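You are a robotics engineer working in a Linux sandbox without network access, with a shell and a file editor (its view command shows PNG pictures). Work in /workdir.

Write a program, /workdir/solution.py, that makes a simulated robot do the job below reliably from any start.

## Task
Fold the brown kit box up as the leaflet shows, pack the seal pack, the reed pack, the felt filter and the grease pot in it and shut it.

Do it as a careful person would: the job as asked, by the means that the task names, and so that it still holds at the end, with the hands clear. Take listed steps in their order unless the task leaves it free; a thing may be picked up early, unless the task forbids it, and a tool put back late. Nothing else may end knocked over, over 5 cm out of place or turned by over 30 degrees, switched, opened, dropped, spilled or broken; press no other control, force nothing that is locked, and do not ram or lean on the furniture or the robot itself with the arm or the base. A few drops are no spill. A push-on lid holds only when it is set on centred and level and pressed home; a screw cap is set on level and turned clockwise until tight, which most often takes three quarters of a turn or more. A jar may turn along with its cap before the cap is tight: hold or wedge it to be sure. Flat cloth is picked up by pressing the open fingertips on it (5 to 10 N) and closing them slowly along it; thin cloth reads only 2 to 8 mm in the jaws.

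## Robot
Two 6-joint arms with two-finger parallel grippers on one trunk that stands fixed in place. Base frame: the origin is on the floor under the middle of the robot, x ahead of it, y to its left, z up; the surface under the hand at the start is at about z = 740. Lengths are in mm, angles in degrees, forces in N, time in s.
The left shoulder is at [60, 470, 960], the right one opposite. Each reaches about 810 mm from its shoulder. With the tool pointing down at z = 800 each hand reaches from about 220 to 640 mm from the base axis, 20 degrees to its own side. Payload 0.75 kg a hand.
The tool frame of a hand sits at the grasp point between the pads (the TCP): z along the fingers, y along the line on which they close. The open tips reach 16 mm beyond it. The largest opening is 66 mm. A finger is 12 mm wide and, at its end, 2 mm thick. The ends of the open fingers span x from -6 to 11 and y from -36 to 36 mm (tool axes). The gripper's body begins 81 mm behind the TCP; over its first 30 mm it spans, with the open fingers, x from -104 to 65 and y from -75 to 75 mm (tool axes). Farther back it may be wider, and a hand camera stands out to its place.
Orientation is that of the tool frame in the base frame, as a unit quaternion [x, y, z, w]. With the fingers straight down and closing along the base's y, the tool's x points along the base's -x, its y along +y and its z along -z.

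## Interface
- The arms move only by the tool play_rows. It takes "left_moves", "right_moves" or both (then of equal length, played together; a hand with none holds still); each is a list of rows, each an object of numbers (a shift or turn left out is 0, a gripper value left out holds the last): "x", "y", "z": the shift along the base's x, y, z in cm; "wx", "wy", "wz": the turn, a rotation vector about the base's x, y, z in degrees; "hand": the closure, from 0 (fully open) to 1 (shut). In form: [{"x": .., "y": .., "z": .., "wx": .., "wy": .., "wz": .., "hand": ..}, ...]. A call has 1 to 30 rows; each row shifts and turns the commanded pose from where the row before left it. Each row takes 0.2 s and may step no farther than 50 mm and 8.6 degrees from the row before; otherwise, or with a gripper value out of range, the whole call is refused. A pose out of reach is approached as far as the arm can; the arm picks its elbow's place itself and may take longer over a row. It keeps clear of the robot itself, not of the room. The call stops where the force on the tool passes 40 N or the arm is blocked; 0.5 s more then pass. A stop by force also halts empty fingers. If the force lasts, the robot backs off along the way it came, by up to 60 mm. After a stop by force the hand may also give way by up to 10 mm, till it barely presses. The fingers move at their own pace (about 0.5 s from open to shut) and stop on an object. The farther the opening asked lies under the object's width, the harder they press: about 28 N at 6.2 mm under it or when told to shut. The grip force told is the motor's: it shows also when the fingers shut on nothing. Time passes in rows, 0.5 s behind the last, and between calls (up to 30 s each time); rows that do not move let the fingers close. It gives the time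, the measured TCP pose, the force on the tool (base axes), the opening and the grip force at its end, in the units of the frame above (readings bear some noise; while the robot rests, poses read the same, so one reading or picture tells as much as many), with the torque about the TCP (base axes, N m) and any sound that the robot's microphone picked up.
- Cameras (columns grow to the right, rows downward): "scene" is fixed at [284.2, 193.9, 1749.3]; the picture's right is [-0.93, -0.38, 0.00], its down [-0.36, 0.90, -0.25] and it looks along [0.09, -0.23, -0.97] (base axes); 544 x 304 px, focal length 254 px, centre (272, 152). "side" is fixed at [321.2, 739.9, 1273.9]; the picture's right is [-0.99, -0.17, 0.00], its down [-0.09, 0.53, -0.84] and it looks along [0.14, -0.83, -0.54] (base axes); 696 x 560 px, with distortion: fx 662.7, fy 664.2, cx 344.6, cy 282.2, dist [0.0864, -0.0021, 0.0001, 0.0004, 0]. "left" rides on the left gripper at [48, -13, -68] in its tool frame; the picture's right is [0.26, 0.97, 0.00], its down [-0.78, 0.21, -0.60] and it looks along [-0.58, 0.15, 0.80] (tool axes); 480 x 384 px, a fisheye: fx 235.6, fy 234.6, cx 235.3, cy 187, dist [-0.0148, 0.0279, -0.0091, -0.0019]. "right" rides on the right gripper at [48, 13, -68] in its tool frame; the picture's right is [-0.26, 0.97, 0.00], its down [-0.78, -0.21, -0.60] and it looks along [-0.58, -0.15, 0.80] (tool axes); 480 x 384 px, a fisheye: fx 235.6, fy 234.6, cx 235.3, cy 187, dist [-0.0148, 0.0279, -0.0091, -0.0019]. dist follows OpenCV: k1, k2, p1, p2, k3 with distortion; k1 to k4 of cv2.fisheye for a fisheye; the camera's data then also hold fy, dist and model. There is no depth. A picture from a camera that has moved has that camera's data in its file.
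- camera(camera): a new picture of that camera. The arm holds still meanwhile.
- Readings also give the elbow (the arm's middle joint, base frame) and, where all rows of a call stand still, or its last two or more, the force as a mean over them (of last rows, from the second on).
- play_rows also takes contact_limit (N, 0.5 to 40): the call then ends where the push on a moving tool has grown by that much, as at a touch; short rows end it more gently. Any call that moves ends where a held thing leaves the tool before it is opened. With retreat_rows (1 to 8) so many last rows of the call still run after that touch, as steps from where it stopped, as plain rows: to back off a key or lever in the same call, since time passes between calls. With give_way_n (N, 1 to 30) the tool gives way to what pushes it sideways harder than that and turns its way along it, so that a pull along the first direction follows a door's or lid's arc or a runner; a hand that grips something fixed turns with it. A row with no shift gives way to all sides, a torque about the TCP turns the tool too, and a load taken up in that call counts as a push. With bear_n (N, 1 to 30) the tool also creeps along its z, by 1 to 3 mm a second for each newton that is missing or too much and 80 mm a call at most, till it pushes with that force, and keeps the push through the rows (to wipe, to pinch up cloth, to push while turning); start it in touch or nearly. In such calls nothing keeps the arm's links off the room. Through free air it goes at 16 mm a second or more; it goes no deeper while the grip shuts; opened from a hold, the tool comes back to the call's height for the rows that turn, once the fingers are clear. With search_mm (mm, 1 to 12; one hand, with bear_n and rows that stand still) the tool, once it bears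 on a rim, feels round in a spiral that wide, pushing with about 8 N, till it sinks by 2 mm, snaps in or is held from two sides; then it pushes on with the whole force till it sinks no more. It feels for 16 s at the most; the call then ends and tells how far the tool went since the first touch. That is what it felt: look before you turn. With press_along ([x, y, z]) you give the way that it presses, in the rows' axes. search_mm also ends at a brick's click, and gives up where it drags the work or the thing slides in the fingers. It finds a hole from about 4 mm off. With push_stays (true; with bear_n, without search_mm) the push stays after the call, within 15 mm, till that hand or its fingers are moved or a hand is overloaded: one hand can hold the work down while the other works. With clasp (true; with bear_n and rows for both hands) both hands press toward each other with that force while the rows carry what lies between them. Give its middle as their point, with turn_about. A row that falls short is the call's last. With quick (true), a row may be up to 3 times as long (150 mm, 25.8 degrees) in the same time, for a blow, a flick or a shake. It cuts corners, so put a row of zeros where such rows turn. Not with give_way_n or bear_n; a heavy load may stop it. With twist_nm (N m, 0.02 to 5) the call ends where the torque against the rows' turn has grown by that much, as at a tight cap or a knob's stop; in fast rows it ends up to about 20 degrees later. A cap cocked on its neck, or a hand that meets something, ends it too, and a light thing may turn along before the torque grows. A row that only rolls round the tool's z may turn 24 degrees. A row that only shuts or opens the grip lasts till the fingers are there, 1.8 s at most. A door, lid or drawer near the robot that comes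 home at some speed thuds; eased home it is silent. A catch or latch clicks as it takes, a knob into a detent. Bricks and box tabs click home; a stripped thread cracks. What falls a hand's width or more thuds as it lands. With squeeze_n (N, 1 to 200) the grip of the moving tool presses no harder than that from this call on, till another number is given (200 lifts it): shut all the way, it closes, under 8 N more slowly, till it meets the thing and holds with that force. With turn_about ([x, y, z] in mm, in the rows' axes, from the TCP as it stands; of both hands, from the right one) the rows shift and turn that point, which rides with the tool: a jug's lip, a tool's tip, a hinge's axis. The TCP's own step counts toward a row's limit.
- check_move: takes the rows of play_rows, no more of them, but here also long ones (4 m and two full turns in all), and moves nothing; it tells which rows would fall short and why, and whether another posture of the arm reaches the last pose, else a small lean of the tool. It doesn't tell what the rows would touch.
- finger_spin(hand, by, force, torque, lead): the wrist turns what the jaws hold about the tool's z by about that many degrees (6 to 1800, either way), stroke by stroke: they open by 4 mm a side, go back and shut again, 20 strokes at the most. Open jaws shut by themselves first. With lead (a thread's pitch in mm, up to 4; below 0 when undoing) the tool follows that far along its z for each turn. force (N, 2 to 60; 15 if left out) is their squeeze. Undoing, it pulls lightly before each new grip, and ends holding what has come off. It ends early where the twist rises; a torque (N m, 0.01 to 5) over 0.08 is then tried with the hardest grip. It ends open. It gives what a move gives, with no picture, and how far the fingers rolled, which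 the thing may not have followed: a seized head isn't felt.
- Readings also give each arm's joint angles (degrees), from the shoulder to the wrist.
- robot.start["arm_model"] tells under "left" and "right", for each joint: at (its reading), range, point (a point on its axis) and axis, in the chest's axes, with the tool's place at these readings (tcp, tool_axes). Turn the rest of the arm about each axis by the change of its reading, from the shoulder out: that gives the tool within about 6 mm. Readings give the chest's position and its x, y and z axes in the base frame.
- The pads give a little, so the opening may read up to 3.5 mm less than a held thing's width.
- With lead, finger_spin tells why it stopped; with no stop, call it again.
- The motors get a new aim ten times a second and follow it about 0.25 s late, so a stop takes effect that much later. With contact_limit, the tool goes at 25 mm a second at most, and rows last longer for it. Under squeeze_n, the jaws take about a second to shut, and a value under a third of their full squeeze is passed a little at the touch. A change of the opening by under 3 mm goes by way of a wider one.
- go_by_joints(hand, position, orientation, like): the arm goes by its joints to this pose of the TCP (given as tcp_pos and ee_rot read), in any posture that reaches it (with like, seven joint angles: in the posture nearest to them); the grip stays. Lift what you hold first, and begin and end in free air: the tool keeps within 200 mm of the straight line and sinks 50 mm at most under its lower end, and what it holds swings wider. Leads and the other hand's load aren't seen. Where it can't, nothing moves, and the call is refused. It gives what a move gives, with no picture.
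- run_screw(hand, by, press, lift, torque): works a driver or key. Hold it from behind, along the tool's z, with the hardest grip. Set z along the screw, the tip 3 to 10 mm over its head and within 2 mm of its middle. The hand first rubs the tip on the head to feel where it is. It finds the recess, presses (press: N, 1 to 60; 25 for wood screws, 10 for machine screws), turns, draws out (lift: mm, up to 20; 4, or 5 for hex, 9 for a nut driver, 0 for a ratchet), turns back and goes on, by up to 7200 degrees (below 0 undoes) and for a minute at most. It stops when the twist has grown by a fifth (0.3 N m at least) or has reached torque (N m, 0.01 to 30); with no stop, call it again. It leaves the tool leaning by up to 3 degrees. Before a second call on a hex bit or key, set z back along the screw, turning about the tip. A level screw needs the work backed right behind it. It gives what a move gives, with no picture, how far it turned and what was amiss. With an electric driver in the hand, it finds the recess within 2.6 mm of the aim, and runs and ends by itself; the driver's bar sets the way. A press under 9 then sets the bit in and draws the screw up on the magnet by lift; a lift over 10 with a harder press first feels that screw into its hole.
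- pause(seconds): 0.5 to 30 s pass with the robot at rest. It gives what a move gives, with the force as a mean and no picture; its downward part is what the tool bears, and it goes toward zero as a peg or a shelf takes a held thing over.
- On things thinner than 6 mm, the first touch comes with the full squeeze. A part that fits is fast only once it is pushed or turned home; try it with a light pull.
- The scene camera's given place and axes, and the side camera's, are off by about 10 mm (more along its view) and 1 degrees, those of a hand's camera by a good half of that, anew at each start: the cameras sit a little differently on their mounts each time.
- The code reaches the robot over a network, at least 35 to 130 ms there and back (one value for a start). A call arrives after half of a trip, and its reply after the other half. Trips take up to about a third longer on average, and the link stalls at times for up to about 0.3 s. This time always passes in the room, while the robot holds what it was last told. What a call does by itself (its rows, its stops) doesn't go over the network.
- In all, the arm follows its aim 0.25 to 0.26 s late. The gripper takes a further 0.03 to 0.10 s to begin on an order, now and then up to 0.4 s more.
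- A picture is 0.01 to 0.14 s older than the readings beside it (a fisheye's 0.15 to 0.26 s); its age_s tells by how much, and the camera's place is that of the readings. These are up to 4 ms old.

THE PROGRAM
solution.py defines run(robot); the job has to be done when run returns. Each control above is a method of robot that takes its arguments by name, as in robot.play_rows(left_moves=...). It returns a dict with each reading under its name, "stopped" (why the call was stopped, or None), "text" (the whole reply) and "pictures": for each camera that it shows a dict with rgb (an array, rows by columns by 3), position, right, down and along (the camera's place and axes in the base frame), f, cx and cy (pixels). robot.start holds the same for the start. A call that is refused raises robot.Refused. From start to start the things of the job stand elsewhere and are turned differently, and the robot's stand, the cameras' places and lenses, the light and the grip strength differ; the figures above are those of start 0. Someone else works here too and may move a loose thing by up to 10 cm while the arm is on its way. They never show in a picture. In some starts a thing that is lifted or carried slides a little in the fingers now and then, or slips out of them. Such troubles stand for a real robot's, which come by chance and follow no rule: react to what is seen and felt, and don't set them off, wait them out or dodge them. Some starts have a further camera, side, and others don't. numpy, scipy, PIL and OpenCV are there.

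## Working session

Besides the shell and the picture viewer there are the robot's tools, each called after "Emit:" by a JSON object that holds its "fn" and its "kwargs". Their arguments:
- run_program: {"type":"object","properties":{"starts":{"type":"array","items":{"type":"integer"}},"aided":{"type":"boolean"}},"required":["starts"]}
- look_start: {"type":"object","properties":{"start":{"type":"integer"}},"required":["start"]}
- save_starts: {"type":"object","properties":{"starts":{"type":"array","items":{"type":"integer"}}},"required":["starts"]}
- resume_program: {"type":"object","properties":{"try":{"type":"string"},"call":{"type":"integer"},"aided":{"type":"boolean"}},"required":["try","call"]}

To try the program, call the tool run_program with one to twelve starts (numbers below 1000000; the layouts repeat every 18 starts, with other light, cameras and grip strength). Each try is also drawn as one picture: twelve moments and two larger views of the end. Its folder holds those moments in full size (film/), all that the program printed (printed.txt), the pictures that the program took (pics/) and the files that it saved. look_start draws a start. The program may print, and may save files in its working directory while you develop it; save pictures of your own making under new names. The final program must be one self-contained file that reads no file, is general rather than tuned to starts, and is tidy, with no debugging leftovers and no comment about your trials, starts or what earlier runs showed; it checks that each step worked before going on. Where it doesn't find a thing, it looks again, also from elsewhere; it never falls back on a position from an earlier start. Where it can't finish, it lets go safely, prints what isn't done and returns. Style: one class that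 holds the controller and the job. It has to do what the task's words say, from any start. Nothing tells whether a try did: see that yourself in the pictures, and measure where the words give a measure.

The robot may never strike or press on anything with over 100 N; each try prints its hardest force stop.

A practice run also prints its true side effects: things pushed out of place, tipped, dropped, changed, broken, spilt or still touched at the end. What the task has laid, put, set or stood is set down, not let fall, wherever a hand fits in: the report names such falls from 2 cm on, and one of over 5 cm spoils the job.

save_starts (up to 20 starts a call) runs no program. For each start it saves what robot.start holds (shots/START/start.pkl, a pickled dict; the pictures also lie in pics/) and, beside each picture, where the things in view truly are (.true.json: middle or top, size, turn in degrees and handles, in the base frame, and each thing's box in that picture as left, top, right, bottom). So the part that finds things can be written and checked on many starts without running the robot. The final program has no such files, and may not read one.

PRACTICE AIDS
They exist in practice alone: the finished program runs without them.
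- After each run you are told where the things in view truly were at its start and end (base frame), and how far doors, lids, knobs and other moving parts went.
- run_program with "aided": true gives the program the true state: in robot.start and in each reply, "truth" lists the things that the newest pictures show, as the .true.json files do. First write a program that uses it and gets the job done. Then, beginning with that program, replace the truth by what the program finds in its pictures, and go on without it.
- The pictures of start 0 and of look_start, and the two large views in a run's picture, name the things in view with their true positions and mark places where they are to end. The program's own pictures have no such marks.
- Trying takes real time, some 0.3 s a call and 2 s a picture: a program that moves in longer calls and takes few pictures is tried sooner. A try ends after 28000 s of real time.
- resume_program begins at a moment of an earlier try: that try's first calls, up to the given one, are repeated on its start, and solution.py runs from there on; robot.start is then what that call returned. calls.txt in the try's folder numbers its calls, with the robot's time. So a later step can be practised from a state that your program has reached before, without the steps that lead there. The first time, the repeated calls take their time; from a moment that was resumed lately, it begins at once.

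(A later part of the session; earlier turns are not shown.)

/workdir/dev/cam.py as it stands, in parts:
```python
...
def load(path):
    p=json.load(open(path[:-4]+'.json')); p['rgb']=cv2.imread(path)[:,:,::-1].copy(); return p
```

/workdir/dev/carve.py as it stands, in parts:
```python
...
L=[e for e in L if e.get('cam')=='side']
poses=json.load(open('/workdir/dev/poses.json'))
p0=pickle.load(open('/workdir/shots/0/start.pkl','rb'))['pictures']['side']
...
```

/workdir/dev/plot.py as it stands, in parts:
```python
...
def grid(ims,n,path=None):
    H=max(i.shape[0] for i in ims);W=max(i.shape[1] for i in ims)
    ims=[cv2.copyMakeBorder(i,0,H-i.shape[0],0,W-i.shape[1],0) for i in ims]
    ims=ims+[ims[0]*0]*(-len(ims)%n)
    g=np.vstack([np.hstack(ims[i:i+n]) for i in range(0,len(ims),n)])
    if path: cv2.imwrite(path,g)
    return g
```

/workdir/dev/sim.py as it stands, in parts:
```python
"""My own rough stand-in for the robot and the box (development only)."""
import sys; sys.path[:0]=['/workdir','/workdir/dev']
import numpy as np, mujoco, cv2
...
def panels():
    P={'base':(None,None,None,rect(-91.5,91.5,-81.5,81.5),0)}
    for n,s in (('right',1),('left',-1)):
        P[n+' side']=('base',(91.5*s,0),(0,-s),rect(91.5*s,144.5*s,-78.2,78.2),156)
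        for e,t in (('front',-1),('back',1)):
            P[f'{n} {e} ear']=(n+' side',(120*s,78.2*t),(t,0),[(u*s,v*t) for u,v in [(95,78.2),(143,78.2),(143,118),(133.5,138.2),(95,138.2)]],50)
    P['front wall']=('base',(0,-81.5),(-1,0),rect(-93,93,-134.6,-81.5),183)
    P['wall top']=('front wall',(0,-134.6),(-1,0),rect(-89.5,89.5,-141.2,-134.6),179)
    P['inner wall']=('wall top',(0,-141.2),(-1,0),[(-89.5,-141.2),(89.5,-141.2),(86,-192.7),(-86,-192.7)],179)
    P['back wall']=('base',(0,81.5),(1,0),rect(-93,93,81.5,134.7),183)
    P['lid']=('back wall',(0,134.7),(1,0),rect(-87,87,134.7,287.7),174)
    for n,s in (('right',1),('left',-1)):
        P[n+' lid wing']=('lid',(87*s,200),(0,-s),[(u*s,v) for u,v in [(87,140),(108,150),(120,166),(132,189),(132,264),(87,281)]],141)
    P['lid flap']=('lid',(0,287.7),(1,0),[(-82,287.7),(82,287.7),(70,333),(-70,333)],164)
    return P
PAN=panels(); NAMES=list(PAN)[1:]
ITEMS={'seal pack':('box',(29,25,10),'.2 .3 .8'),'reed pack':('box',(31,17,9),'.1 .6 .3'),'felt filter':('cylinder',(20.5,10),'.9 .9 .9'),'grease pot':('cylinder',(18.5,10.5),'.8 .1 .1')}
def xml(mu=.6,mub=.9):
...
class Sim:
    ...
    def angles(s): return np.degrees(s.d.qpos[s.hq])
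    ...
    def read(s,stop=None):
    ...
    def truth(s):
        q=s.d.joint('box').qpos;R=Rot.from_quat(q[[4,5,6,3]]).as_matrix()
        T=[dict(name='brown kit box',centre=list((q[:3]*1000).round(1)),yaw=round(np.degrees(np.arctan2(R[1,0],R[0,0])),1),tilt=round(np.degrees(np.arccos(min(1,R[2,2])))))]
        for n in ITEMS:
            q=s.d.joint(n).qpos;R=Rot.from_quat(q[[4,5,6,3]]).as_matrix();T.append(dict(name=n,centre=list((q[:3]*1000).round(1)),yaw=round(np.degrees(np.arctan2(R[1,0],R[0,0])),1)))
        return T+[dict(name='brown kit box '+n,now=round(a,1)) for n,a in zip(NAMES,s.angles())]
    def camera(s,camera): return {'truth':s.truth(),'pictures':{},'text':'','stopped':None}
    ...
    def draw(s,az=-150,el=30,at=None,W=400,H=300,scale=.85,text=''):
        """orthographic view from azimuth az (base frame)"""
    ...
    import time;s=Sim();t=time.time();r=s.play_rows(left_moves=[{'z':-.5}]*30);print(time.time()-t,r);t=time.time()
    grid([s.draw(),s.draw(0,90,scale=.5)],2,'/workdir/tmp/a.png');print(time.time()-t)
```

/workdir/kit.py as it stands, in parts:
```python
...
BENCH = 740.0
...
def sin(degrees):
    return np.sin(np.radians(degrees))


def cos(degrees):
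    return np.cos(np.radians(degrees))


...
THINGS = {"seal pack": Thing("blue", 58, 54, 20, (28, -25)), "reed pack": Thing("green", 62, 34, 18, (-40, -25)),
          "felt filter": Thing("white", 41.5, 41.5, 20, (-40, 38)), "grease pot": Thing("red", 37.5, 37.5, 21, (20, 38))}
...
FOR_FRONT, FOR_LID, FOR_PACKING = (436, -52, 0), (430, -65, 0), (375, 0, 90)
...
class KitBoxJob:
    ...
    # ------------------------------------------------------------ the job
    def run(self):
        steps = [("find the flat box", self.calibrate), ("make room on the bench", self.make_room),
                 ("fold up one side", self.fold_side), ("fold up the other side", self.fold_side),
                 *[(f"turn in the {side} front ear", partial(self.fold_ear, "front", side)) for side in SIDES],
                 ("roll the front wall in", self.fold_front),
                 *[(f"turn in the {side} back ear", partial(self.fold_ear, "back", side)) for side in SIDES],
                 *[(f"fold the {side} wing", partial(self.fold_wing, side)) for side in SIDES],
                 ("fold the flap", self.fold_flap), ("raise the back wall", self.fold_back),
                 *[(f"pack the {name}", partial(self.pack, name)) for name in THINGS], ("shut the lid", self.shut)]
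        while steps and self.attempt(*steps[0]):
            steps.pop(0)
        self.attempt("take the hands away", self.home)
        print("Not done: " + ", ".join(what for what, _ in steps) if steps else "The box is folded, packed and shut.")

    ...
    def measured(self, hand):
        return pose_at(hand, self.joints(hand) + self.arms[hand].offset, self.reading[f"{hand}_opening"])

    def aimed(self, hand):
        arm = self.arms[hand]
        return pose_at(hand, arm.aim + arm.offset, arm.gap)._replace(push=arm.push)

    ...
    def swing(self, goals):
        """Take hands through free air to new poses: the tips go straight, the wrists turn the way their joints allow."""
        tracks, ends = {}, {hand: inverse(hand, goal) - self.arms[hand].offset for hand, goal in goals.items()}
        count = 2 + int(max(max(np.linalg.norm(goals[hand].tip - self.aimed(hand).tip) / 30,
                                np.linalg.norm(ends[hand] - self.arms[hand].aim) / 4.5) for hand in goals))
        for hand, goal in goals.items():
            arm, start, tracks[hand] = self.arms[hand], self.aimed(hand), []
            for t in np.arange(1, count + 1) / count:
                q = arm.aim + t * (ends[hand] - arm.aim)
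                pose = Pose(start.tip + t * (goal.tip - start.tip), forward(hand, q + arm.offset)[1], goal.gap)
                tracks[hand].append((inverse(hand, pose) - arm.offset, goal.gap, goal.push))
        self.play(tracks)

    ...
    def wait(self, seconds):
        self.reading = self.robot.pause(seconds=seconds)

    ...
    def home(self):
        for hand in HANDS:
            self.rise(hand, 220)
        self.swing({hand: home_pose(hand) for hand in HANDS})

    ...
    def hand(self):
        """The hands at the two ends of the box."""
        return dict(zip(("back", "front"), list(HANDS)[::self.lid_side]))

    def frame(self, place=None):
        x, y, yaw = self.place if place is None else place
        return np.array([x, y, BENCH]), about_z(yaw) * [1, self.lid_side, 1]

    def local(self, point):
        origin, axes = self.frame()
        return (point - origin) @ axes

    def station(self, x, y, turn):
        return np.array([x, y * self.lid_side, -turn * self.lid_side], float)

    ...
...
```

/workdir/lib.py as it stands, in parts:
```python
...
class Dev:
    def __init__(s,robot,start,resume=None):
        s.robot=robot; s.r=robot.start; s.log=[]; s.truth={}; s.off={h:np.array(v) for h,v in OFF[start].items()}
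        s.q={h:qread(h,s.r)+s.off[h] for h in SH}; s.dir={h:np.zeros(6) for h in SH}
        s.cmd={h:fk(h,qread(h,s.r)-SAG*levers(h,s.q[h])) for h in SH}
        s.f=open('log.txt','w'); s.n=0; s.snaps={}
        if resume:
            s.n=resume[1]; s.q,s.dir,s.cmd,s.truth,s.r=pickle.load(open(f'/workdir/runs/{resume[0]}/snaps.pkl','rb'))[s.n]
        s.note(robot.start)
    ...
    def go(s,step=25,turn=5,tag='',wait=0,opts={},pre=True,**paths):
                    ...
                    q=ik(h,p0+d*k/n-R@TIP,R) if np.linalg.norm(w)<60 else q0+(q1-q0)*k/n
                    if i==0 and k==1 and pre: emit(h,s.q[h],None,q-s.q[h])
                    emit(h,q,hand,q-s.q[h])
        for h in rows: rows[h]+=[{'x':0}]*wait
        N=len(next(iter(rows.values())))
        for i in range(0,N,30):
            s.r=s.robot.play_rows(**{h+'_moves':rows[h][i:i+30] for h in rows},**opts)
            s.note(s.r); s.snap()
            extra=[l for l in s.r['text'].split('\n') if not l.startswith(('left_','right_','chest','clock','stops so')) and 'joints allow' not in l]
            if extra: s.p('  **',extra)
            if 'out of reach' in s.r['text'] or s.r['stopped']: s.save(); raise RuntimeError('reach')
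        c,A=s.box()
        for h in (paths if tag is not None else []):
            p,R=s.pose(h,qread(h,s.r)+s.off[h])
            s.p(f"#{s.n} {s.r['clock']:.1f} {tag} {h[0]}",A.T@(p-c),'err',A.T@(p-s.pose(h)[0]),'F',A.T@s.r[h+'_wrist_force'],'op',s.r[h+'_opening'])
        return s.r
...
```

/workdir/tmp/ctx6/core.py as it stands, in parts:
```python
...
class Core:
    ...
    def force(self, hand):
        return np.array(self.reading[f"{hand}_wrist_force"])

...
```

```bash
        """A pose from box coordinates: the tips' middle is at `point`, or else the tip that lies towards `finger`."""
        origin, axes = self.frame(place)
        tip, tool = bench_pose(origin * [1, 1, 0] + axes @ point, axes @ fingers, axes @ camera, gap)[:2]
        if finger is not None:
            tip = tip - tool[:, 1] * gap / 2 * np.sign(tool[:, 1] @ axes @ finger)
        return Pose(tip, tool, gap, axes @ push)

    def box_points(self, place=None, angles=None):
        origin, axes = self.frame(place)
        return box_shape(tuple({**self.angles, **(angles or {})}.items())) @ axes.T + origin

@@LOOK@@    def box_match(self, views, place, angles=None):
        """Pixels of card less pixels of bench that the box would cover."""
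        points = self.box_points(place, angles)
        return sum(float(view.evidence[box_cover(view, points).view(bool)].sum()) for view in views)

    def box_shows(self, views):
        covered = sum(box_cover(view, self.box_points()).sum() for view in views)
        return self.box_match(views, self.place) > 0.45 * covered

    def find_blank(self, views):
        fits = []
        for self.lid_side in (1, -1):
            fits += [(*climb(partial(self.box_match, views), [440, y, 0], [32, 32, 12], 5), self.lid_side) for y in (-90, 90)]
        self.place, _, self.lid_side = max(fits, key=lambda fit: fit[1])
        return self.box_shows(views)

    def calibrate(self):
        self.home()
        self.wait(0.5)
        views = [self.view(camera) for camera in ("scene", *HANDS)]
        from_above = self.find_blank(views[:1])
        views += self.survey()
        if from_above:
            self.check_unmoved()
        elif not self.find_blank(views):
            raise Setback("the flat box is not to be seen")
        self.fit_errors(views)
        for name in THINGS:
            self.note(name, views[1:])

    def survey(self):
        views, middle = [], np.clip(self.place[1] + 70 * self.lid_side, -150, 150)
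        for hand, s in HANDS.items():
            for x, y, z, ahead, inward, camera in SURVEY:
                pose = bench_pose([x, s * y + middle * (1 if s * middle > 0 else 0.4), z], leaning(ahead, -s * inward),
                                  [-cos(camera), -s * sin(camera), 0], OPEN)
                self.swing({hand: within_reach(hand, pose)})
                self.wait(0.5)
                views.append(self.view(hand))
            self.home()
        return views

    def fit_errors(self, views):
        """Find the errors of the joints' readings and of the cameras' mounts from views of the flat blank."""
        def apply(x):
            for i, hand in enumerate(HANDS):
                self.arms[hand].offset, self.mounts[hand].error = x[12 * i:12 * i + 12].reshape(2, 6).copy()
            self.mounts["scene"].error, self.place = x[24:30].copy(), x[30:].copy()
            for view in views:
                self.placed(view)

        usual = np.r_[[2, 0.5, 0.7, 4, 1.5, 4, 4, 4, 7, 0.5, 0.5, 0.5] * 2, 8, 8, 14, 0.8, 0.8, 0.8, 30, 30, 5]
        misses = self.fit_edges(views, apply, np.r_[np.zeros(30), self.place], usual, (40, 24, 12, 6, 3, 3))
        if len(misses) < 60 * len(views) or np.median(misses) > 0.6:
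            raise Setback("the pictures of the flat box do not agree")

    def fit_edges(self, views, apply, start, usual, radii):
        """Adjust the numbers that `apply` sets till the box's outline lies on the edges in the pictures."""
        def misses(x):
            apply(x)
            points = self.box_points()
            return np.concatenate([edge_misses(view, points, found) for view, found in zip(views, edges)])

        best = start
        for radius in radii:
            apply(best)
            edges = [box_edges(view, self.box_points(), radius) for view in views]
            best = least_squares(lambda x: np.r_[softened(misses(x), radius / 4), 2.5 * (x - start) / usual], best,
                                 x_scale=usual, max_nfev=8).x
        return np.abs(misses(best))

    def look_at_box(self, expected=None):
        """Stand back and find the box's place and creases; `expected` gives the angles that a fold was to leave."""
        for x, y, z in ((-45, 185, 220), (-10, 130, 280)):
            origin, axes = self.frame()
            middle = (origin + 40 * axes[:, 1]) * [1, 1, 0]
            for height in (90, z):
                for hand in sorted(HANDS, key=lambda hand: -self.aimed(hand).tip[2]):
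                    self.rise(hand, min(height, self.box_points()[..., 2].max() - BENCH + 40))
            self.swing({hand: within_reach(hand, bench_pose(middle + [x, s * y, z], leaning(0, -8 * s), -U, 0))
                        for hand, s in HANDS.items()})
            self.wait(1.0)
            if self.track([self.view(camera) for camera in ("scene", *HANDS)], expected or {}):
                return
        raise Setback("the box is not to be seen")

    def track(self, views, expected):
        def apply(x):
            self.place, self.angles = x[:3].copy(), dict(zip(self.angles, x[3:]))

        def match(x):
            doubt = 4 * np.abs(x[3:] - after).sum()
            return self.box_match(views, x[:3], dict(zip(expected, x[3:]))) - doubt - 50 * np.maximum(-x[3:], 0).sum()

        known = np.r_[self.place, list(self.angles.values())]
        before, after = np.array([self.angles[name] for name in expected]), np.array(list(expected.values()), float)
        fits = [climb(match, np.r_[self.place, after + t * (before - after)], np.r_[8, 8, 3, [12] * len(after)], 3)
                for t in ((0, 0.5, 1) if expected else (0,))]
        best = max(fits, key=lambda fit: fit[1])[0]
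        start = np.r_[best[:3], list({**self.angles, **dict(zip(expected, best[3:]))}.values())]
        misses = self.fit_edges(views, apply, start, np.r_[20, 20, 5, [2.0] * len(self.angles)], (8, 4, 3))
        if len(misses) > 50 and np.median(misses) < 1.2 and self.box_shows(views):
            return True
        apply(known)
        return False

    def check_unmoved(self):
        """A glance from above before a hand comes down: someone else may have moved the box."""
        place, _ = climb(partial(self.box_match, [self.view("scene")]), self.place, [16, 16, 4], 3)
        if np.linalg.norm(place[:2] - self.place[:2]) > 12:
            self.place = place
            raise Setback("the box has been moved")

    def check_fold(self, expected, slack):
        self.look_at_box(expected)
        for name, angle in expected.items():
            if self.angles[name] < angle - slack:
                raise Setback(f"the {name} stands at {self.angles[name]:.0f} degrees")

    # ------------------------------------------------------------ holding and moving the box
    def hold(self, hand, u, v, fingers, camera, newtons=28):
        """Press the shut fingertips on flat card."""
        pose = within_reach(hand, self.pose([u, v, 5], fingers, camera))
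        self.travel(hand, raised(pose, 70))
        self.check_unmoved()
        self.go(hand, *[pose._replace(push=-newtons * t * UP) for t in np.linspace(0, 1, 5)], step=9)

    def steady(self):
        """The front hand rests the backs of its fingers on the front wall."""
        hand, pose = self.hand["front"], self.pose([0, -58, 51], leaning(0, 56), -U)
        self.travel(hand, raised(pose, 35))
        self.check_unmoved()
        self.go(hand, *[pose._replace(push=-newtons * UP) for newtons in np.linspace(0, 18, 4)], step=9)

    def handles(self):
        """The ways in which a hand can take the box by an upright wall."""
        if self.latched:
            return [(self.hand["front"], partial(self.pose, [0, -78, 25], leaning(0, 0), -U))]
        return [(self.hand[end], partial(self.pose, [92 * s, 20 * t, 25], leaning(0, -28 * t), -t * V))
                for side, s in SIDES.items() for end, t in ENDS.items() if self.angles[f"{side} side"] > 70]

    def bring_box(self, station, tolerance=(8, 12, 3)):
        """Slide the box to a station, or as near to it as a hand can take it."""
        def progress(handle):
            hand, at = handle
            return np.cumprod([self.leeway(hand, at(place=place)) > 0 and clearance(at(place=place), STAND) > 4 for place in way]).sum()

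        for _ in range(3):
            way = np.linspace(self.place, self.station(*station), 11)
            handle = max(self.handles(), key=progress, default=None)
            if np.all(np.abs(way[-1] - way[0]) < tolerance) or not handle or progress(handle) < 3:
                return
            (hand, at), goal = handle, way[progress(handle) - 1]
            other = "left" if hand == "right" else "right"
            self.travel(other, home_pose(other), 220)
            self.travel(hand, raised(at(40), 50))
            self.check_unmoved()
            self.go(hand, at(40), at(40), at(0), at(0), at(0))
            self.place = goal
            self.go(hand, at(0), step=8, turn=2)
            self.go(hand, at(0), at(40), at(40), at(40))
            self.look_at_box()

    # ------------------------------------------------------------ folding
    def at_edge(self, name, along, fingers, camera, angle=0.0, strut=0.0, lift=0.0, below=0.0, beyond=0.0):
        """Open jaws whose outer fingertip meets a panel's free edge, pushing along the panel and across it."""
        out = PANELS[name].out
        radial, normal = out * cos(angle) + UP * sin(angle), UP * cos(angle) - out * sin(angle)
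        point = on_panel(name, {name: angle}, width(name), along) - below * (UP if angle < 90 else radial)
        return self.pose(point + beyond * out + UP, fingers, camera, OPEN, out, lift * normal - strut * radial)

    def engage(self, hand, at, preload):
        """Set the outer fingertip on the bench and slide it against the panel's edge."""
        self.go(hand, at(below=-12, beyond=10), at(beyond=10), at(beyond=10, lift=-5), step=7)
        self.go(hand, *[at(strut=strut, lift=-4) for strut in (3, preload / 2, preload)], step=3.5)

    def prise(self, hand, name, at, upto=30, preload=16):
        """Break a flat panel's crease by lifting its edge with the friction of the fingertip."""
        self.travel(hand, at(below=-25, beyond=10))
        for _ in range(4):
            self.engage(hand, at, preload)
            self.go(hand, *[at(a, preload, min(5, a / 2)) for a in np.degrees(RISE / width(name)) if a < upto], step=9)
            lag = self.local(self.measured(hand).tip) - self.local(self.aimed(hand).tip)
            self.go(hand, at(upto, preload / 2), at(upto), at(below=-width(name) * sin(upto), beyond=10))
            if lag @ PANELS[name].out > -0.55 * preload:
                return

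    def fold_up(self, hand, name, at, upto, press, dwell):
        """Sweep a panel over with the outer finger and hold it there."""
        start = self.angles[name] - 30
        if start < -15:
            self.prise(hand, name, at)
        else:
            self.travel(hand, at(max(start, 0), below=-25, beyond=10))
        if start < 7:
            self.engage(hand, at, 13)
        self.go(hand, *[at(a, np.interp(a, [30, 70], [13, 0]), 4, np.interp(a, [7, 50], [6, 12]))
                        for a in np.linspace(7, 70, 12) if a > start],
                *[at(a, 0, np.interp(a, [upto - 23, upto], [4, press]), 12) for a in np.linspace(70, upto, 12)], step=9)
        self.wait(dwell)
        self.go(hand, at(upto, below=12), at(0.8 * upto, below=12), at(0.55 * upto, below=10, beyond=4),
                at(0.55 * upto, below=-35, beyond=15), step=15)

    def fold_side(self):
        """Fold up a side that is still down, by the hand that has most room for it."""
        def edge(side, end):
            s, t = SIDES[side], ENDS[end]
            skew = about_z(6 * s * t)
            return partial(self.at_edge, f"{side} side", 42 * t, skew @ leaning(-7 * s, -30 * t), skew @ V * -t)

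        def room(way):
            poses = [edge(*way)(angle, beyond=10) for angle in (0, 150)]
            return min(min(3 * self.leeway(self.hand[way[1]], pose), clearance(pose, STAND) - 15) for pose in poses)

        sides = [side for side in SIDES if self.angles[f"{side} side"] < 78]
        if sides:
            self.bring_box(FOR_SIDE[sides[0]])
            side, end = max(((side, end) for side in sides for end in ENDS), key=room)
            t = ENDS[end]
            self.hold(self.hand["back" if end == "front" else "front"], 0, 0, leaning(8, 30 * t), t * V)
            self.fold_up(self.hand[end], f"{side} side", edge(side, end), upto=153, press=20, dwell=20)
            self.check_fold({f"{side} side": 88}, 10)

    def fold_ear(self, end, side):
        """Take an ear between the jaws and turn it about its crease."""
        hand, s, t, name = self.hand[end], SIDES[side], ENDS[end], f"{side} {end} ear"

        def at(angle, gap, push=0.0):
            point = partial(on_panel, name, {name: angle, f"{side} side": 88}, along=118 * s)
            grip = point(44, off=-1.5)
            camera = (point(0, off=-1.5) - grip) * [-s, -s, 0]
            return within_reach(hand, self.pose(grip, leaning(0, -4 * t), camera, gap, push=push * (point(44, off=-2.5) - grip)))

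        if end == "front":
            self.bring_box(FOR_FRONT, (18, 20, 4))
            self.hold(self.hand["back"], 0, 100, leaning(8, -30), -V, 15)
        else:
            self.bring_box(FOR_LID)
            self.steady()
        start = max(self.angles[name], 0) - 12
        self.travel(hand, at(start, 60))
        self.go(hand, *[at(a, 12, 1.5) for a in np.linspace(start, 142, 12)], at(142, 5, 2), step=12, turn=7)
        self.wait(15)
        self.go(hand, at(120, 20), at(100, 30), at(80, 30))
        self.check_fold({name: 85}, 20)

    def fold_front(self):
        self.bring_box(FOR_FRONT, (18, 20, 4))
        self.hold(self.hand["back"], 0, 52, leaning(8, -33), -V)
        self.raise_front()
        clicked = self.roll_front()
        self.check_fold({"front wall": 90, "wall top": 83, "inner wall": 96}, 15)
        if not clicked:
            raise Setback("the tabs did not click")
        self.latched = True

    def raise_front(self):
        """Prise up the inner wall's edge, slide the shut fingers under it and stand both walls up."""
        def under(angle, off=0.0, strut=0.0, push=2.0):
            radial, normal = UP * sin(angle) - V * cos(angle), UP * cos(angle) + V * sin(angle)
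            lean = np.interp(angle, [6, 20], [38, 48])
            slope = max(angle, 90 - lean + FLARE)
            point = on_panel("front wall", {"front wall": angle}, 111) - (off + 2) * V + UP
            point -= np.interp(angle, [30, 75], [11, 24]) * (UP * sin(slope) - V * cos(slope))
            return self.pose(point, leaning(0, lean), -U, push=push * normal - strut * radial)

        hand = self.hand["front"]
        self.prise(hand, "inner wall", partial(self.at_edge, "inner wall", 0, leaning(0, 10), -U), upto=45, preload=14)
        self.go(hand, under(20, 30, push=0), under(20, 30, push=0), under(6, 16, push=0), under(6, 16, push=-3), step=10)
        self.go(hand, *[under(a, strut=np.interp(a, [15, 45], [7, 0])) for a in np.linspace(6, 90, 16)], step=14)

    def roll_front(self):
        """Roll the inner wall over the ears, then pinch and press it till both tabs click."""
        def at(roll, gap):
            top = min(90, 0.85 * roll)
            point = partial(on_panel, "inner wall", {"front wall": 88, "wall top": top, "inner wall": roll - top})
            reach, push, pull = (np.interp(roll, [0, 40, 90, 120, 150], values) for values in
                                 ([30, 27, 16, 22, 36], [2, 5, 11, 9, 5], [0, 0, 0, 3, 1]))
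            return self.pose(point(reach), leaning(0, min(48, (180 - roll) * 0.44)), -U, gap, V,
                             point(reach + pull, off=-push) - point(reach))

        def astride(v, z, lean, gap, push=(0, 0, 0)):
            return self.pose([0, v, z], leaning(0, lean), -U, gap, push=push)

        hand, self.heard = self.hand["front"], ""
        self.go(hand, *[at(0, gap) for gap in np.linspace(0, OPEN, 12)], *[at(a, OPEN) for a in np.linspace(5, 90, 10)], step=12)
        self.go(hand, *[at(92, gap) for gap in np.linspace(OPEN, 30, 10)], *[at(a, 30) for a in np.linspace(98, 146, 7)], step=12)
        for _ in range(5):
            self.go(hand, astride(-68, 21, -8, 30, 3 * UP),
                    *[astride(-83 + gap / 2, 21, -6, gap, 4 * UP) for gap in (22, 22, 22, 15, 15, 15)],
                    *[astride(-78, 21, -2, 0, 4 * UP)] * 4)
            self.go(hand, astride(-78, 21, -2, 0, -8 * V), *[astride(-83, 21, -2, 20, -19 * V)] * 3)
            self.go(hand, astride(-83, 21, -2, 20, -19 * V - 10 * UP), astride(-83, 14, -2, 20, -19 * V - 21 * UP), step=2)
            if self.heard.count("click") >= 2:
                break
        self.go(hand, *[astride(-78, 17, 0, 36)] * 3)
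        return self.heard.count("click") >= 2

    def fold_wing(self, side):
        s, name = SIDES[side], f"{side} wing"
        self.bring_box(FOR_LID)
        self.travel(self.hand["back"], self.pose([100 * s, 300, 90], leaning(0, -18), -V, OPEN))
        self.hold(self.hand["front"], -5 - 15 * s, 182, leaning(14, 31), V)
        at = partial(self.at_edge, name, 222, leaning(-7 * s, -20 - 5 * s), -V)
        self.fold_up(self.hand["back"], name, at, upto=153, press=7, dwell=20)
        self.check_fold({name: 91}, 6)

    def fold_flap(self):
        self.bring_box(FOR_LID)
        self.travel(self.hand["back"], self.pose([0, 330, 90], leaning(0, -20), -V, OPEN))
        self.hold(self.hand["front"], 5, 192, leaning(14, 33), V)
        at = partial(self.at_edge, "flap", 0, leaning(0, -20), -U)
        self.fold_up(self.hand["back"], "flap", at, upto=125, press=7, dwell=1)
        self.check_fold({"flap": 60}, 15)

    def fold_back(self):
        self.bring_box(FOR_LID)
        self.steady()
        if self.angles["back wall"] < 15:
            self.lift_lid()
        self.push_lid_up(15)
        self.wait(15)
        self.go(self.hand["back"], self.behind_lid(90, reach=30, off=220, push=0), step=25)
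        self.rise(self.hand["back"], 230)
        self.check_fold({"back wall": 41, "lid": 0}, 20)

    def lift_lid(self):
        """Break the back wall's crease by lifting the lid at a wing, which may turn between the lightly shut jaws."""
        def at(angle, gap):
            point = on_panel("near wing", {"back wall": angle, "near wing": 90}, 30, 197, -1.5)
            return self.pose(point, leaning(0, np.interp(angle, [0, 68], [-15, 8])), -V, gap)

        hand = self.hand["back"]
        self.travel(hand, at(0, 36))
        self.go(hand, at(0, 0), at(0, 0), at(0, 0), squeeze_n=8)
        self.go(hand, *[at(a, 0) for a in np.linspace(0, 68, 18)])
        self.wait(10)
        self.go(hand, at(55, 0), at(42, 0), at(32, 0), at(32, 36), at(32, 36), raised(at(32, 36), 60), squeeze_n=200)

    def behind_lid(self, wall, lid=0.0, reach=153.0, under=0.0, off=0.0, push=1.5, lean=50.0, gap=0.0):
        """The back hand at the lid's outer face, `reach` from its crease; its tip goes `under` farther than that."""
        point = partial(on_panel, "lid", {"back wall": wall, "lid": lid}, reach)
        slope = max(wall + lid, 90 - lean + FLARE)
        return self.pose(point() + (off + 2) * V - under * (UP * sin(slope) + V * cos(slope)), leaning(0, -lean), -U, gap, -V,
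                         point(off=-push) - point())

    def push_lid_up(self, start):
        hand = self.hand["back"]
        self.travel(hand, self.behind_lid(start, under=45, off=70), 215)
        self.go(hand, *[self.behind_lid(a, under=np.interp(a, [15, 60, 90], [45, 60, 55])) for a in np.arange(start, 91, 4)], step=18)
        self.go(hand, self.behind_lid(90, reach=45, push=3), step=9)

    def shut(self):
        """The back hand swings the lid down while the front hand tucks the flap in behind the front wall."""
        def at(lid, push=5.0):
            return self.behind_lid(91, lid, np.interp(lid, [0, 40, 90], [45, 48, 60]), off=-2, push=push,
                                   lean=np.interp(lid, [40, 70, 90], [50, 30, 12]), gap=np.interp(lid, [0, 30], [0, OPEN]))

        def tuck(lid, flap, off=0.0, push=0.0):
            point = on_panel("flap", {"back wall": 90, "lid": lid, "flap": flap}, 26, 0, off)
            return self.pose(point, leaning(0, 56), -U, push=push * V)

        front, back = self.hand["front"], self.hand["back"]
        self.bring_box(FOR_LID)
        self.steady()
        self.push_lid_up(32)
        self.go(back, *[at(lid) for lid in np.arange(0, 56, 2.5)])
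        self.rise(front, 70)
        self.go(front, self.pose([0, -130, 75], leaning(0, 56), -U))
        self.go(back, at(60), at(64), at(67))
        self.go(front, tuck(67, 90, 35), tuck(67, 90, 10), tuck(67, 105, 0, 6), step=6)
        lids = np.linspace(67, 77, 6)
        self.move({front: [tuck(lid, 105, 0, 6) for lid in lids], back: [at(lid) for lid in lids]})
        self.go(front, self.pose([0, -110, 80], leaning(0, 56), -U))
        self.go(back, *[at(lid, 5 + (lid - 77) / 2) for lid in np.linspace(77, 92, 8)])
        self.wait(20)
        self.check_fold({"back wall": 88, "lid": 92, "flap": 88}, 6)

    # ------------------------------------------------------------ the things
    def note(self, name, views):
        """Note where a thing is, if one of these views shows it."""
        found = [find for view in views for find in spot(view, THINGS[name])]
        self.places.pop(name, None)
        if found:
            self.places[name] = max(found, key=lambda find: find[0])[1]
        return bool(found)

    def look_for(self, name, hand):
        self.wait(0.5)
        return self.note(name, [self.view(hand)])

    def search(self, name, near):
        """Look over the bench for a thing, beginning near a point."""
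        for x, y in sorted(LOOKOUTS, key=lambda lookout: np.hypot(lookout[0] + 50 - near[0], lookout[1] - near[1])):
            hand = self.hand_for(y)
            self.travel(hand, within_reach(hand, bench_pose([x, y, 220], leaning(0, 0), -U, 0)), 220)
            if self.look_for(name, hand):
                return
        raise Setback(f"the {name} is not to be seen")

    def hand_for(self, y):
        """The hand for this side of the bench; the other one gets out of its way."""
        hand, other = list(HANDS)[::1 if y > 0 else -1]
        if np.linalg.norm(self.aimed(other).tip - home_pose(other).tip) > 20:
            self.travel(other, home_pose(other), 220)
        return hand

    def obstacles(self, but):
        things = [thing_points(THINGS[name], place) for name, place in self.places.items() if name != but]
        return np.concatenate([STAND, self.box_points()[:, 0, 0], *things])

    def in_box(self, name):
        u, v, _ = self.local(thing_points(THINGS[name], self.places[name])).T
        return np.abs(u).max() < 81 and -65 < v.min() and v.max() < 72

    def grasp_for(self, name, hand):
        """The most upright grasp across a thing that the arm reaches and that touches nothing else."""
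        thing, (x, y, yaw), obstacles = THINGS[name], self.places[name], self.obstacles(name)
        floor = CARD if np.all(np.abs(self.local([x, y, BENCH])) < 90) else 0
        rolls = {roll: 0 for roll in range(0, 180, 20 if is_round(thing) else 180)}
        if not is_round(thing):
            rolls.update({90: 30} if thing.length < 60 else {-22: 15, 22: 15})
        now, options = self.aimed(hand).axes[:, 0], []
        for (roll, cost), flip, pitch, bank in product(rolls.items(), (0, 180), range(-40, 41, 4), (-10, -5, 0, 5, 10)):
            way = about_z(yaw + roll + flip)
            options.append((cost + abs(pitch) + 2.5 * abs(bank) + way[0, 0] - way[:, 0] @ now, way, pitch, bank))
        options.sort(key=lambda option: option[0])
        for gap, room in ((OPEN, 5), (min(thing.width + 12, OPEN), 1), (min(thing.width + 8, OPEN), -4)):
            for _, way, pitch, bank in options:
                tips = [x, y, floor + 5 + gap / 2 * sin(abs(bank))] + 6 * sin(pitch) * way[:, 0]
                pose = bench_pose(tips, way @ leaning(pitch, bank), way[:, 0], gap)
                if self.leeway(hand, pose) > 1 and min(clearance(raised(pose, up), obstacles) for up in (0, 40)) > room:
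                    return pose
        raise Setback(f"no hand can get at the {name}")

    def pick(self, name):
        """Close in on a thing, looking as the hand goes, and take it. Gives the hand and its pose."""
        thing, height = THINGS[name], 90
        if name not in self.places:
            self.search(name, self.aimed(min(HANDS, key=lambda hand: self.aimed(hand).tip[2])).tip)
        for _ in range(8):
            place = self.places[name]
            hand = self.hand_for(place[1])
            above = within_reach(hand, raised(self.grasp_for(name, hand), height))
            if height == 90:
                self.travel(hand, above, max(95, self.aimed(hand).tip[2] - BENCH))
            else:
                self.go(hand, above)
            if not self.look_for(name, hand):
                self.search(name, place)
                height = 90
                continue
            grasp = self.grasp_for(name, hand)
            if np.linalg.norm((grasp.tip - above.tip)[:2]) > 12 or np.linalg.norm(turn_between(above.axes, grasp.axes)) > 25:
                height = 90
            elif height == 90:
                height = 35
            else:
                break
        else:
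            raise Setback(f"the {name} does not keep its place")
        self.go(hand, raised(grasp, 25), grasp, grasp, step=6)
        grasp = grasp._replace(gap=0)
        self.go(hand, grasp, grasp, grasp, grasp)
        if not thing.width - 8 < self.reading[f"{hand}_opening"] < thing.length + 2:
            self.release(hand, thing)
            raise Setback(f"the {name} is not between the fingers")
        self.carrying = hand, grasp, thing
        return hand, grasp

    def check_held(self):
        hand, _, thing = self.carrying
        if self.reading[f"{hand}_opening"] < thing.width / 2:
            raise Setback("it slipped out of the fingers")

    def set_down(self, pose):
        hand, _, thing = self.carrying
        self.check_held()
        self.go(hand, raised(pose, 10), step=10)
        self.go(hand, pose, pose._replace(push=-3 * UP), step=3)
        self.release(hand, thing)

    def release(self, hand, thing):
        self.carrying, now = None, self.aimed(hand)
        self.go(hand, *[Pose(now.tip, now.axes, min(max(thing.width, self.reading[f"{hand}_opening"]) + 10, OPEN))] * 4)
        self.rise(hand)

    def put_back(self):
        if self.carrying:
            hand, grasp, _ = self.carrying
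            try:
                self.check_held()
                self.travel(hand, raised(grasp, 20), 75)
                self.set_down(grasp)
            finally:
                self.carrying = None

    def work_zone(self):
        """Points that the box and the hands will sweep over from now on."""
        origin, axes = self.frame(self.station(*FOR_LID))
        lanes = origin + np.arange(-350, 451, 20)[:, None] * axes[:, 1]
        ways = np.concatenate([np.linspace(self.place, self.station(*station), 5) for station in FOR_SIDE.values()])
        return np.concatenate([lanes, *[self.box_points(place)[::3, 0, 0] for place in ways]])[:, :2]

    def set_aside(self, name, hand, grasp):
        """Put the thing in the hand on a free part of the bench where it can be taken from straight above."""
        zone, (x, y, yaw) = self.work_zone(), self.places[name]
        others = [place[:2] for other, place in self.places.items() if other != name]
        spots = [np.array(point) for point in product(range(330, 600, 15), range(-560, 561, 15))]
        for goal in sorted(spots, key=lambda point: np.hypot(*(point - [x, y]))):
            if (np.hypot(*(goal - SHOULDER[hand][:2])) > 545 or np.hypot(*(zone - goal).T).min() < THINGS[name].length / 2 + 55
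                    or any(np.hypot(*(other - goal)) < 100 for other in others)):
                continue
            for turn in (0, 30, -30, 60, -60, 90, -90):
                way = about_z(turn)
                pose = Pose(np.r_[goal, 0] + way @ (grasp.tip - [x, y, 0]), way @ grasp.axes, 0)
                if self.leeway(hand, pose) > 3 and clearance(pose._replace(gap=OPEN), self.obstacles(name)) > 10:
                    self.travel(hand, raised(pose, 25), 40)
                    self.set_down(pose)
                    self.places[name] = np.r_[goal, yaw + turn]
                    if not self.look_for(name, hand):
                        self.search(name, goal)
                    return
        raise Setback(f"there is no free place for the {name}")

    def make_room(self):
        for name, thing in THINGS.items():
            if name not in self.places:
                self.search(name, self.place)
        for name, thing in THINGS.items():
            if np.hypot(*(self.work_zone() - self.places[name][:2]).T).min() < thing.length / 2 + 40:
                self.set_aside(name, *self.pick(name))

    def pack(self, name):
        thing = THINGS[name]
        self.bring_box(FOR_PACKING, (10, 20, 6))
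        for _ in range(3):
            hand, grasp = self.pick(name)
            if grasp.axes[2, 2] < -cos(9) and self.reading[f"{hand}_opening"] < thing.width + 1.5:
                break
            self.set_aside(name, hand, grasp)
        else:
            raise Setback(f"the {name} cannot be taken from above")
        across, along = thing.slot
        slot = within_reach(hand, self.pose([-self.lid_side * across, along, CARD + 5], leaning(0, 0), -V))
        self.travel(hand, raised(slot, 65), 73)
        self.check_held()
        self.check_unmoved()
        found = spot(self.view(hand), thing, floor=self.measured(hand).tip[2] - BENCH - 5)
        if found:
            slid = (np.r_[max(found, key=lambda find: find[0])[1][:2], 0] - self.measured(hand).tip * [1, 1, 0]) @ slot.axes[:, 0]
            slot = within_reach(hand, slot._replace(tip=slot.tip - np.clip(slid, -20, 20) * slot.axes[:, 0] * [1, 1, 0]))
            self.go(hand, raised(slot, 60))
        self.set_down(slot)
        if not self.look_for(name, hand):
            self.search(name, slot.tip)
        if not self.in_box(name):
            raise Setback(f"the {name} does not lie in the box")


def run(robot):
    KitBoxJob(robot).run()
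E
python3 - <<'E'
P=eval(open('/tmp/parts.py').read());b=open('/tmp/body.py').read()
t=P['head']+P['boxgeo']+P['things']+P['pics']+'# ---------------------------------------------------------------- the job\n'+P['survey']+'LOOKOUTS = [(x, s * y) for x in (300, 470) for y in (60, 250, 450) for s in HANDS.values()]\n\n'+b.replace('@@ARMS@@',P['arms']).replace('@@LOOK@@',P['look'])
t=t.replace('from types import','from itertools import product\nfrom types import').replace('OPEN = 66.0','OPEN = 66.0\nFLARE = 22.0  # slope of a finger\'s back').replace('in SHOULDER','in HANDS')
t=t.replace('def forward(hand, q):','def home_pose(hand):\n    return bench_pose([340, 470 * HANDS[hand], 220], leaning(0, 0), -U, OPEN)\n\n\ndef forward(hand, q):')
open('/workdir/kit.py','w').write(t)
E
cd /workdir; python3 -c "import kit"; wc kit.py
```

```text
 1203  7531 62023 kit.py
```

```bash
cd /workdir && ls runs/050_start3/pics | head -8; head -5 runs/050_start3/calls.txt | cut -c1-150; df -h /workdir | tail -1; du -sh runs; python3 - <<'E'
t=open('kit.py').read()
t=t.replace('''    def run(self):
        steps = [("find''','''    def steps(self):
        return [("find''')
i=t.index('                 ("fold up one side"');j=t.index('        while steps and')
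t=t[:i]+''.join(l[1:]+'\n' for l in t[i:j].splitlines())+'\n    def run(self):\n        steps = self.steps()\n'+t[j:]
open('kit.py','w').write(t)
E
mkdir -p old && mv core.py job.py sight.py mk.py old/ && mv dev/aid.py dev/tr.py old/
cat > dev/aid.py <<'E'
"""Development wrapper round kit.py: logging against the truth, snapshots for resuming."""
import sys,pickle,copy,traceback,inspect,os,time
sys.path[:0]=['/workdir','/workdir/dev']
import kit; from kit import *
np.set_printoptions(precision=1,suppress=True,linewidth=200)
class Count:
    def __init__(s,robot,job): s.r=robot; s.n=0; s.start=robot.start; s.Refused=robot.Refused; s.job=job
    def __getattr__(s,k):
        def f(**a):
            s.n+=1; o=getattr(s.r,k)(**a)
            if k=='camera': s.job.got(o)
            return o
        return f
SKIP=('robot','sim','logf','snaps','frames','data','first','last','peeks')
class Aid(KitBoxJob):
    sim=None; first=0; last=99; peeks=()
    def setup(s,resume=None,log='log.txt',**k):
        s.robot=Count(s.robot,s); s.logf=open(log,'w') if log else sys.stdout; s.snaps={}; s.frames=[]; s.true={}; s.data=[]; s.tp={}; s.stepno=0; kit.print=lambda *a:s.say('@ PRINT',*a); s.__dict__.update(k)
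        if resume:
            s.__dict__.update(pickle.load(open(f'/workdir/runs/{resume[0]}/snaps.pkl','rb'))[resume[1]]); s.robot.n=resume[1]; s.first=s.stepno
        return s
    def canon(s,n):
        n=n.replace('brown kit box ','').replace('lid wing','wing').replace('lid flap','flap');a,b=('far','near')[::s.lid_side]
        return n.replace('right',a).replace('left',b)
    def got(s,o):
        for t in o.get('truth',[]):
            if 'now' in t: s.true[s.canon(t['name'])]=(float(t['now']),s.robot.n)
            elif t['name'] in THINGS or t['name']=='brown kit box':
                n=t['name'];p=np.array([*t['centre'][:2],t['yaw'],t['centre'][2]-BENCH,t.get('tilt',0)],float)
                if n in s.tp and np.hypot(*(p-s.tp[n])[:2])>15: s.say('  > jump',s.robot.n,s.where(),n,s.tp[n],p)
                s.tp[n]=p
    def tbox(s):
        p=s.tp.get('brown kit box',np.zeros(3))[:3].copy(); p[2]=(p[2]+(180 if s.lid_side>0 else 0))%360-180; return p
    def say(s,*a): print(*a,file=s.logf,flush=True)
    def state(s): return copy.deepcopy({k:({a:b for a,b in v.items() if a!='pictures'} if k=='reading' else v) for k,v in s.__dict__.items() if k not in SKIP})
    def where(s):
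        f=[f for f in inspect.stack(0) if f.filename.endswith('kit.py') and f.function not in('play','move','go','swing','<lambda>','view','<listcomp>')]; return f'{f[0].function}:{f[0].lineno}' if f else '-'
    def steps(s): return super().steps()[s.first:s.last]
    def attempt(s,what,step):
        names=[w for w,_ in super().steps()]; s.stepno=names.index(what) if what in names else 99
        def f():
            s.snaps[s.robot.n]=s.state(); s.say(f"@{s.stepno} #{s.robot.n} {s.reading['clock']:.0f}s {what}")
            try: step()
            except Exception: s.say('@  at',' '.join(f'{f.name}:{f.lineno}' for f in traceback.extract_tb(sys.exc_info()[2]) if f.filename.endswith('kit.py')),'#',s.robot.n); raise
        return super().attempt(what,f)
    def play(s,tracks,**o):
        try: super().play(tracks,**o)
        except Setback as e:
            for h,t in tracks.items(): s.say('  range',h,np.min([q for q,*_ in t],0),np.max([q for q,*_ in t],0))
            raise
        finally:
            w=s.where();A=s.frame()[1]
            for h in tracks:
                m=s.measured(h);s.say(f"#{s.robot.n} {w} {'F' if h==s.hand['front'] else 'B'}",s.local(m.tip).round(),'e',(m.tip-s.aimed(h).tip)@A,'f',(s.reading[h+'_wrist_force']@A).round(),f'g{m.gap:.1f}')
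                if min(q[4] for q,*_ in tracks[h])<16: s.say('  !! J5',w,h,round(min(q[4] for q,*_ in tracks[h])))
            x=[l for l in s.reading['text'].split('\n') if l and not l.startswith(('left_','right_','chest','clock','stops so')) and 'joints allow' not in l]
            if x: s.say('  **',x)
            if s.sim:
                bad={f'{a}/{b}':round(f) for (a,b),f in s.sim.hits.items() if 'finger' not in a or 'finger' in b or s.sim.own[s.sim.gn.index(b)] or b=='plate'}; s.sim.hits={}
                if bad: s.say('  !! HIT',w,bad)
                s.frames.append((f'{s.robot.n} {w}',s.sim.d.qpos.copy()))
            else:
                s.snaps[s.robot.n]=s.state()
                if w.split(':')[0] in s.peeks: s.peek()
    def peek(s,cam='scene'):
        old=dict(s.true); s.robot.camera(camera=cam)
        s.say('   >>',s.tbox(),*[f'{k} {v[0]:.0f},' for k,v in s.true.items() if abs(v[0]-old.get(k,[0])[0])>.7])
    def view(s,camera):
        v=super().view(camera); v.n=s.robot.n; return v
    def keep(s,kind,views,*a): s.data.append((kind,s.state(),[(v.n,v.camera,{**v.lens,'rgb':cv2.imencode('.png',v.lens['rgb'])[1]},v.joints) for v in views],*a))
    def fit_errors(s,views):
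        s.keep('cal',views)
        try: super().fit_errors(views)
        finally: s.say('@  cal',s.place,s.place-s.tbox())
    def track(s,views,expected):
        s.keep('track',views,expected); ok=super().track(views,expected); T={k:v[0] for k,v in s.true.items() if v[1]>s.robot.n-4}
        s.say('@  box',*([] if ok else['LOST']),s.place.round(),*([s.place-s.tbox()] if s.tp else[]),*[f'{k} {a:.0f}/{T.get(k,np.nan):.0f}' for k,a in s.angles.items() if k in expected or abs(a-T.get(k,a))>7]); return ok
    def note(s,name,views):
        if len(views)==1: s.keep('note',views,name)
        ok=super().note(name,views); t=s.tp.get(name,np.zeros(5))
        s.say('  thing',s.robot.n,name,*([s.places[name],(s.places[name]-t[:3]+90)%180-90] if ok else['NONE']),t[3:]); return ok
    def guarded(s,f):
        try: f()
        except Exception: s.say('@ CRASH',traceback.format_exc()[-900:])
        s.say('@ end',s.robot.n,s.reading['clock'],round(time.process_time()))
        if not s.sim:
            for n in ('snaps','data'): pickle.dump(getattr(s,n),open(n+'.pkl','wb'))
E
cat > mk.py <<'E'
import sys
# mk.py [run:call] "setup keywords" ["code"]
a=sys.argv[1:];res=a.pop(0).split(':') if a and ':' in a[0] and 'start' in a[0] else None
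kw=','.join(([f"resume=('{res[0]}',{res[1]})"] if res else [])+[k for k in a[:1] if k])
open('/workdir/solution.py','w').write(f'''import sys; sys.path[:0]=['/workdir','/workdir/dev']
from aid import *
def run(robot):
    j=Aid(robot).setup({kw}); F,B=j.hand['front'],j.hand['back']
    def f():
        {a[1] if len(a)>1 else 'j.run()'}
    j.guarded(f)
''')
E
cat > dev/tr.py <<'E'
"""The job in my stand-in, with the truth in place of the cameras."""
import sys,json; sys.path[:0]=['/workdir','/workdir/dev']
from aid import *; from sim import Sim,mujoco,NAMES; from plot import grid
P=json.load(open('/workdir/dev/poses.json'));IT=json.load(open('/workdir/dev/items.json'))
kit.spot=lambda *a,**k:[]
class D(Aid):
    def view(s,c): s.robot.camera(camera=c)
    def calibrate(s):
        s.home(); s.view(0); s.lid_side=1 if cos(s.tp['brown kit box'][2])>0 else -1; s.place=s.tbox()
        for n in THINGS: s.note(n,[])
    def check_unmoved(s): pass
    def track(s,v,e):
        s.place=s.tbox(); s.angles={k:s.true[k][0] for k in s.angles}; s.say('@  box',s.place,{k:round(s.angles[k]) for k in e}); return True
    def note(s,n,v): s.places[n]=s.tp[n][:3]; s.say('  thing',n,s.tp[n]); return True
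def new(n,log=None,pose=None,items=None,**k):
    sim=Sim(pose or P[n],items or IT[n]); return D(sim).setup(log=log,sim=sim,**k)
def film(j,idx=None,views=((-160,30),),n=4,**k):
    F=j.frames;idx=np.unique(np.linspace(0,len(F)-1,12//len(views)).round().astype(int)) if idx is None else idx;ims=[];q0=j.sim.d.qpos.copy()
    for i in idx:
        j.sim.d.qpos[:]=F[i][1];mujoco.mj_kinematics(j.sim.m,j.sim.d)
        ims+=[j.sim.draw(*v,text=F[i][0],**k) for v in views]
    j.sim.d.qpos[:]=q0;grid(ims,n,'/workdir/tmp/a.png')
def setup_angles(j,A,latch=True):
    s=j.sim
    for n,a in A.items():
        i=[j.canon(m) for m in NAMES].index(n); s.d.qpos[s.hq[i]]=np.radians(a); s.rest[i]=a; s.mx[i]=max(a/.6,8.5)
    if latch: s.d.eq_active[-3:]=1; j.latched=True
    j.wait(1); j.view(0); j.track([],{})
def put_box(j,place):
    a=place[2]+(0 if j.lid_side>0 else 180); j.sim.d.joint('box').qpos[:]=[place[0]/1e3,place[1]/1e3,.7415,cos(a/2),0,0,sin(a/2)]
FRONT={n:90 for n in ('far side','near side','far front ear','near front ear','front wall','wall top','inner wall')}
READY={**FRONT,'far back ear':90,'near back ear':90,'far wing':92,'near wing':92,'flap':57,'back wall':48}
E
sed -i "s/(29,25,10)/(29,27,10)/" dev/sim.py
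cat > /tmp/s1.py <<'E'
import sys; sys.path[:0]=['/workdir/dev']
from tr import *
for n in map(int,sys.argv[1:]):
    j=new(n,f'/tmp/s{n}.log',last=4)
    def f():
        j.run(); j.bring_box(FOR_FRONT,(18,20,4)); j.home(); put_box(j,j.station(*FOR_LID)); setup_angles(j,READY); j.first,j.last=13,17; j.run()
        j.say('@',[j.local([*j.tp[k][:2],740+j.tp[k][3]]).round().tolist() for k in THINGS])
    j.guarded(f)
E
time python3 /tmp/s1.py 15; grep -v '^#' /tmp/s15.log | cut -c1-200
```

```text
000_left.json
000_left.png
000_right.json
000_right.png
000_scene.json
000_scene.png
000_side.json
000_side.png
1 0.8 s go_by_joints
2 1.6 s go_by_joints
3 6.4 s play_rows
4 7.5 s pause
5 7.6 s camera
/dev/vda        252G  2.1G   80G   3% /
661M	runs
@0 #0 1s find the flat box
  thing seal pack [543. 387. -98.  10.   0.]
  thing reed pack [ 656.  502. -177.    9.    0.]
  thing felt filter [ 705. -195.  151.   10.    0.]
  thing grease pot [ 441.  -320.  -157.    10.5    0. ]
@1 #4 8s make room on the bench
  thing grease pot [ 441.  -320.  -157.    10.5    0. ]
  thing grease pot [ 441.  -320.  -157.    10.5    0. ]
  > jump 22 look_for:1034 grease pot [ 441.  -320.  -157.    10.5    0. ] [ 530.9 -364.7 -158.6   10.5    0. ]
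  thing grease pot [ 530.9 -364.7 -158.6   10.5    0. ]
@2 #22 27s fold up one side
@  box [470.5  69.8   1.9] {'near side': 88}
@3 #44 93s fold up the other side
  > jump 54 look_at_box:727 brown kit box [ 470.5   69.8 -178.1    1.5    0. ] [ 420.5   56.4 -179.1    1.5    0. ]
@  box [420.5  56.4   0.9] {}
@  box [419.3  56.4   1.1] {'far side': 88}
@99 #76 179s take the hands away
@ PRINT The box is folded, packed and shut.
@  box [430.  65.   0.] {}
@13 #80 185s pack the seal pack
  > jump 93 look_at_box:727 brown kit box [ 430.    65.  -180.     1.5    0. ] [375.8   1.2 -90.2   1.5   0. ]
@  box [375.8   1.2  89.8] {}
  thing seal pack [543. 387. -98.  10.   0.]
  thing seal pack [543. 387. -98.  10.   0.]
  > jump 108 pack:1193 seal pack [543. 387. -98.  10.   0.] [348.9  29.  179.6  77.7   0. ]
  thing seal pack [348.8  29.1 179.6  13.    0. ]
@14 #114 242s pack the reed pack
  thing reed pack [ 656.  502. -177.    9.    0.]
  thing reed pack [ 656.  502. -177.    9.    0.]
  > jump 126 pack:1193 reed pack [ 656.  502. -177.    9.    0.] [350.1 -38.9 179.7  76.8   0. ]
  thing reed pack [349.6 -39.  179.6  12.    0. ]
@15 #132 266s pack the felt filter
  thing felt filter [ 705. -195.  151.   10.    0.]
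  thing felt filter [ 705. -195.  151.   10.    0.]
  > jump 153 look_for:1034 felt filter [ 705. -195.  151.   10.    0.] [ 559.7 -258.8   18.    10.     0. ]
  thing felt filter [ 559.7 -258.8   18.    10.     0. ]
  thing felt filter [ 559.7 -258.8   18.    10.     0. ]
  thing felt filter [ 559.7 -258.8   18.    10.     0. ]
  > jump 165 pack:1193 felt filter [ 559.7 -258.8   18.    10.     0. ] [419.2 -38.3  60.1  73.    0. ]
  thing felt filter [424.1 -51.4  90.5  23.5   0. ]
@16 #171 323s pack the grease pot
  thing grease pot [ 530.9 -364.7 -158.6   10.5    0. ]
  thing grease pot [ 530.9 -364.7 -158.6   10.5    0. ]
  > jump 183 pack:1193 felt filter [424.2 -63.8  90.5  23.5   0. ] [424.5 -30.2  89.7  23.5   0. ]
  > jump 183 pack:1193 grease pot [ 530.9 -364.7 -158.6   10.5    0. ] [ 406.3   21.2 -102.    71.2    0. ]
  > jump 189 look_for:1034 felt filter [424.5 -30.2  89.7  23.5   0. ] [424.9 -52.7  90.4  23.5   0. ]
  > jump 189 look_for:1034 grease pot [ 406.3   21.2 -102.    71.2    0. ] [ 435.1   22.9 -172.1   13.5    0. ]
  thing grease pot [ 435.1   22.9 -172.1   13.5    0. ]
@  at pack:1202 # 189
@ PRINT Trying to pack the grease pot: the grease pot does not lie in the box
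@  box [374.3   4.4  89.7] {}
@16 #196 353s pack the grease pot
  thing grease pot [ 435.1   22.9 -172.1   13.5    0. ]
  thing grease pot [ 435.1   22.9 -172.1   13.5    0. ]
  > jump 209 pack:1193 grease pot [ 435.1   22.9 -172.1   13.5    0. ] [418.7  24.   93.8  77.5   0. ]
  > jump 215 look_for:1034 grease pot [418.7  24.   93.8  77.5   0. ] [421.3  40.9  89.5  21.5   0. ]
  thing grease pot [421.3  40.9  89.5  21.5   0. ]
@99 #215 382s take the hands away
@ PRINT The box is folded, packed and shut.
@ [[27.0, -27.0, 13.0], [-41.0, -26.0, 12.0], [-65.0, 51.0, 24.0], [37.0, 47.0, 22.0]]
@ end 218 390.4200000010899 23
real	0m23.244s
user	0m23.328s
sys	0m0.076s
```

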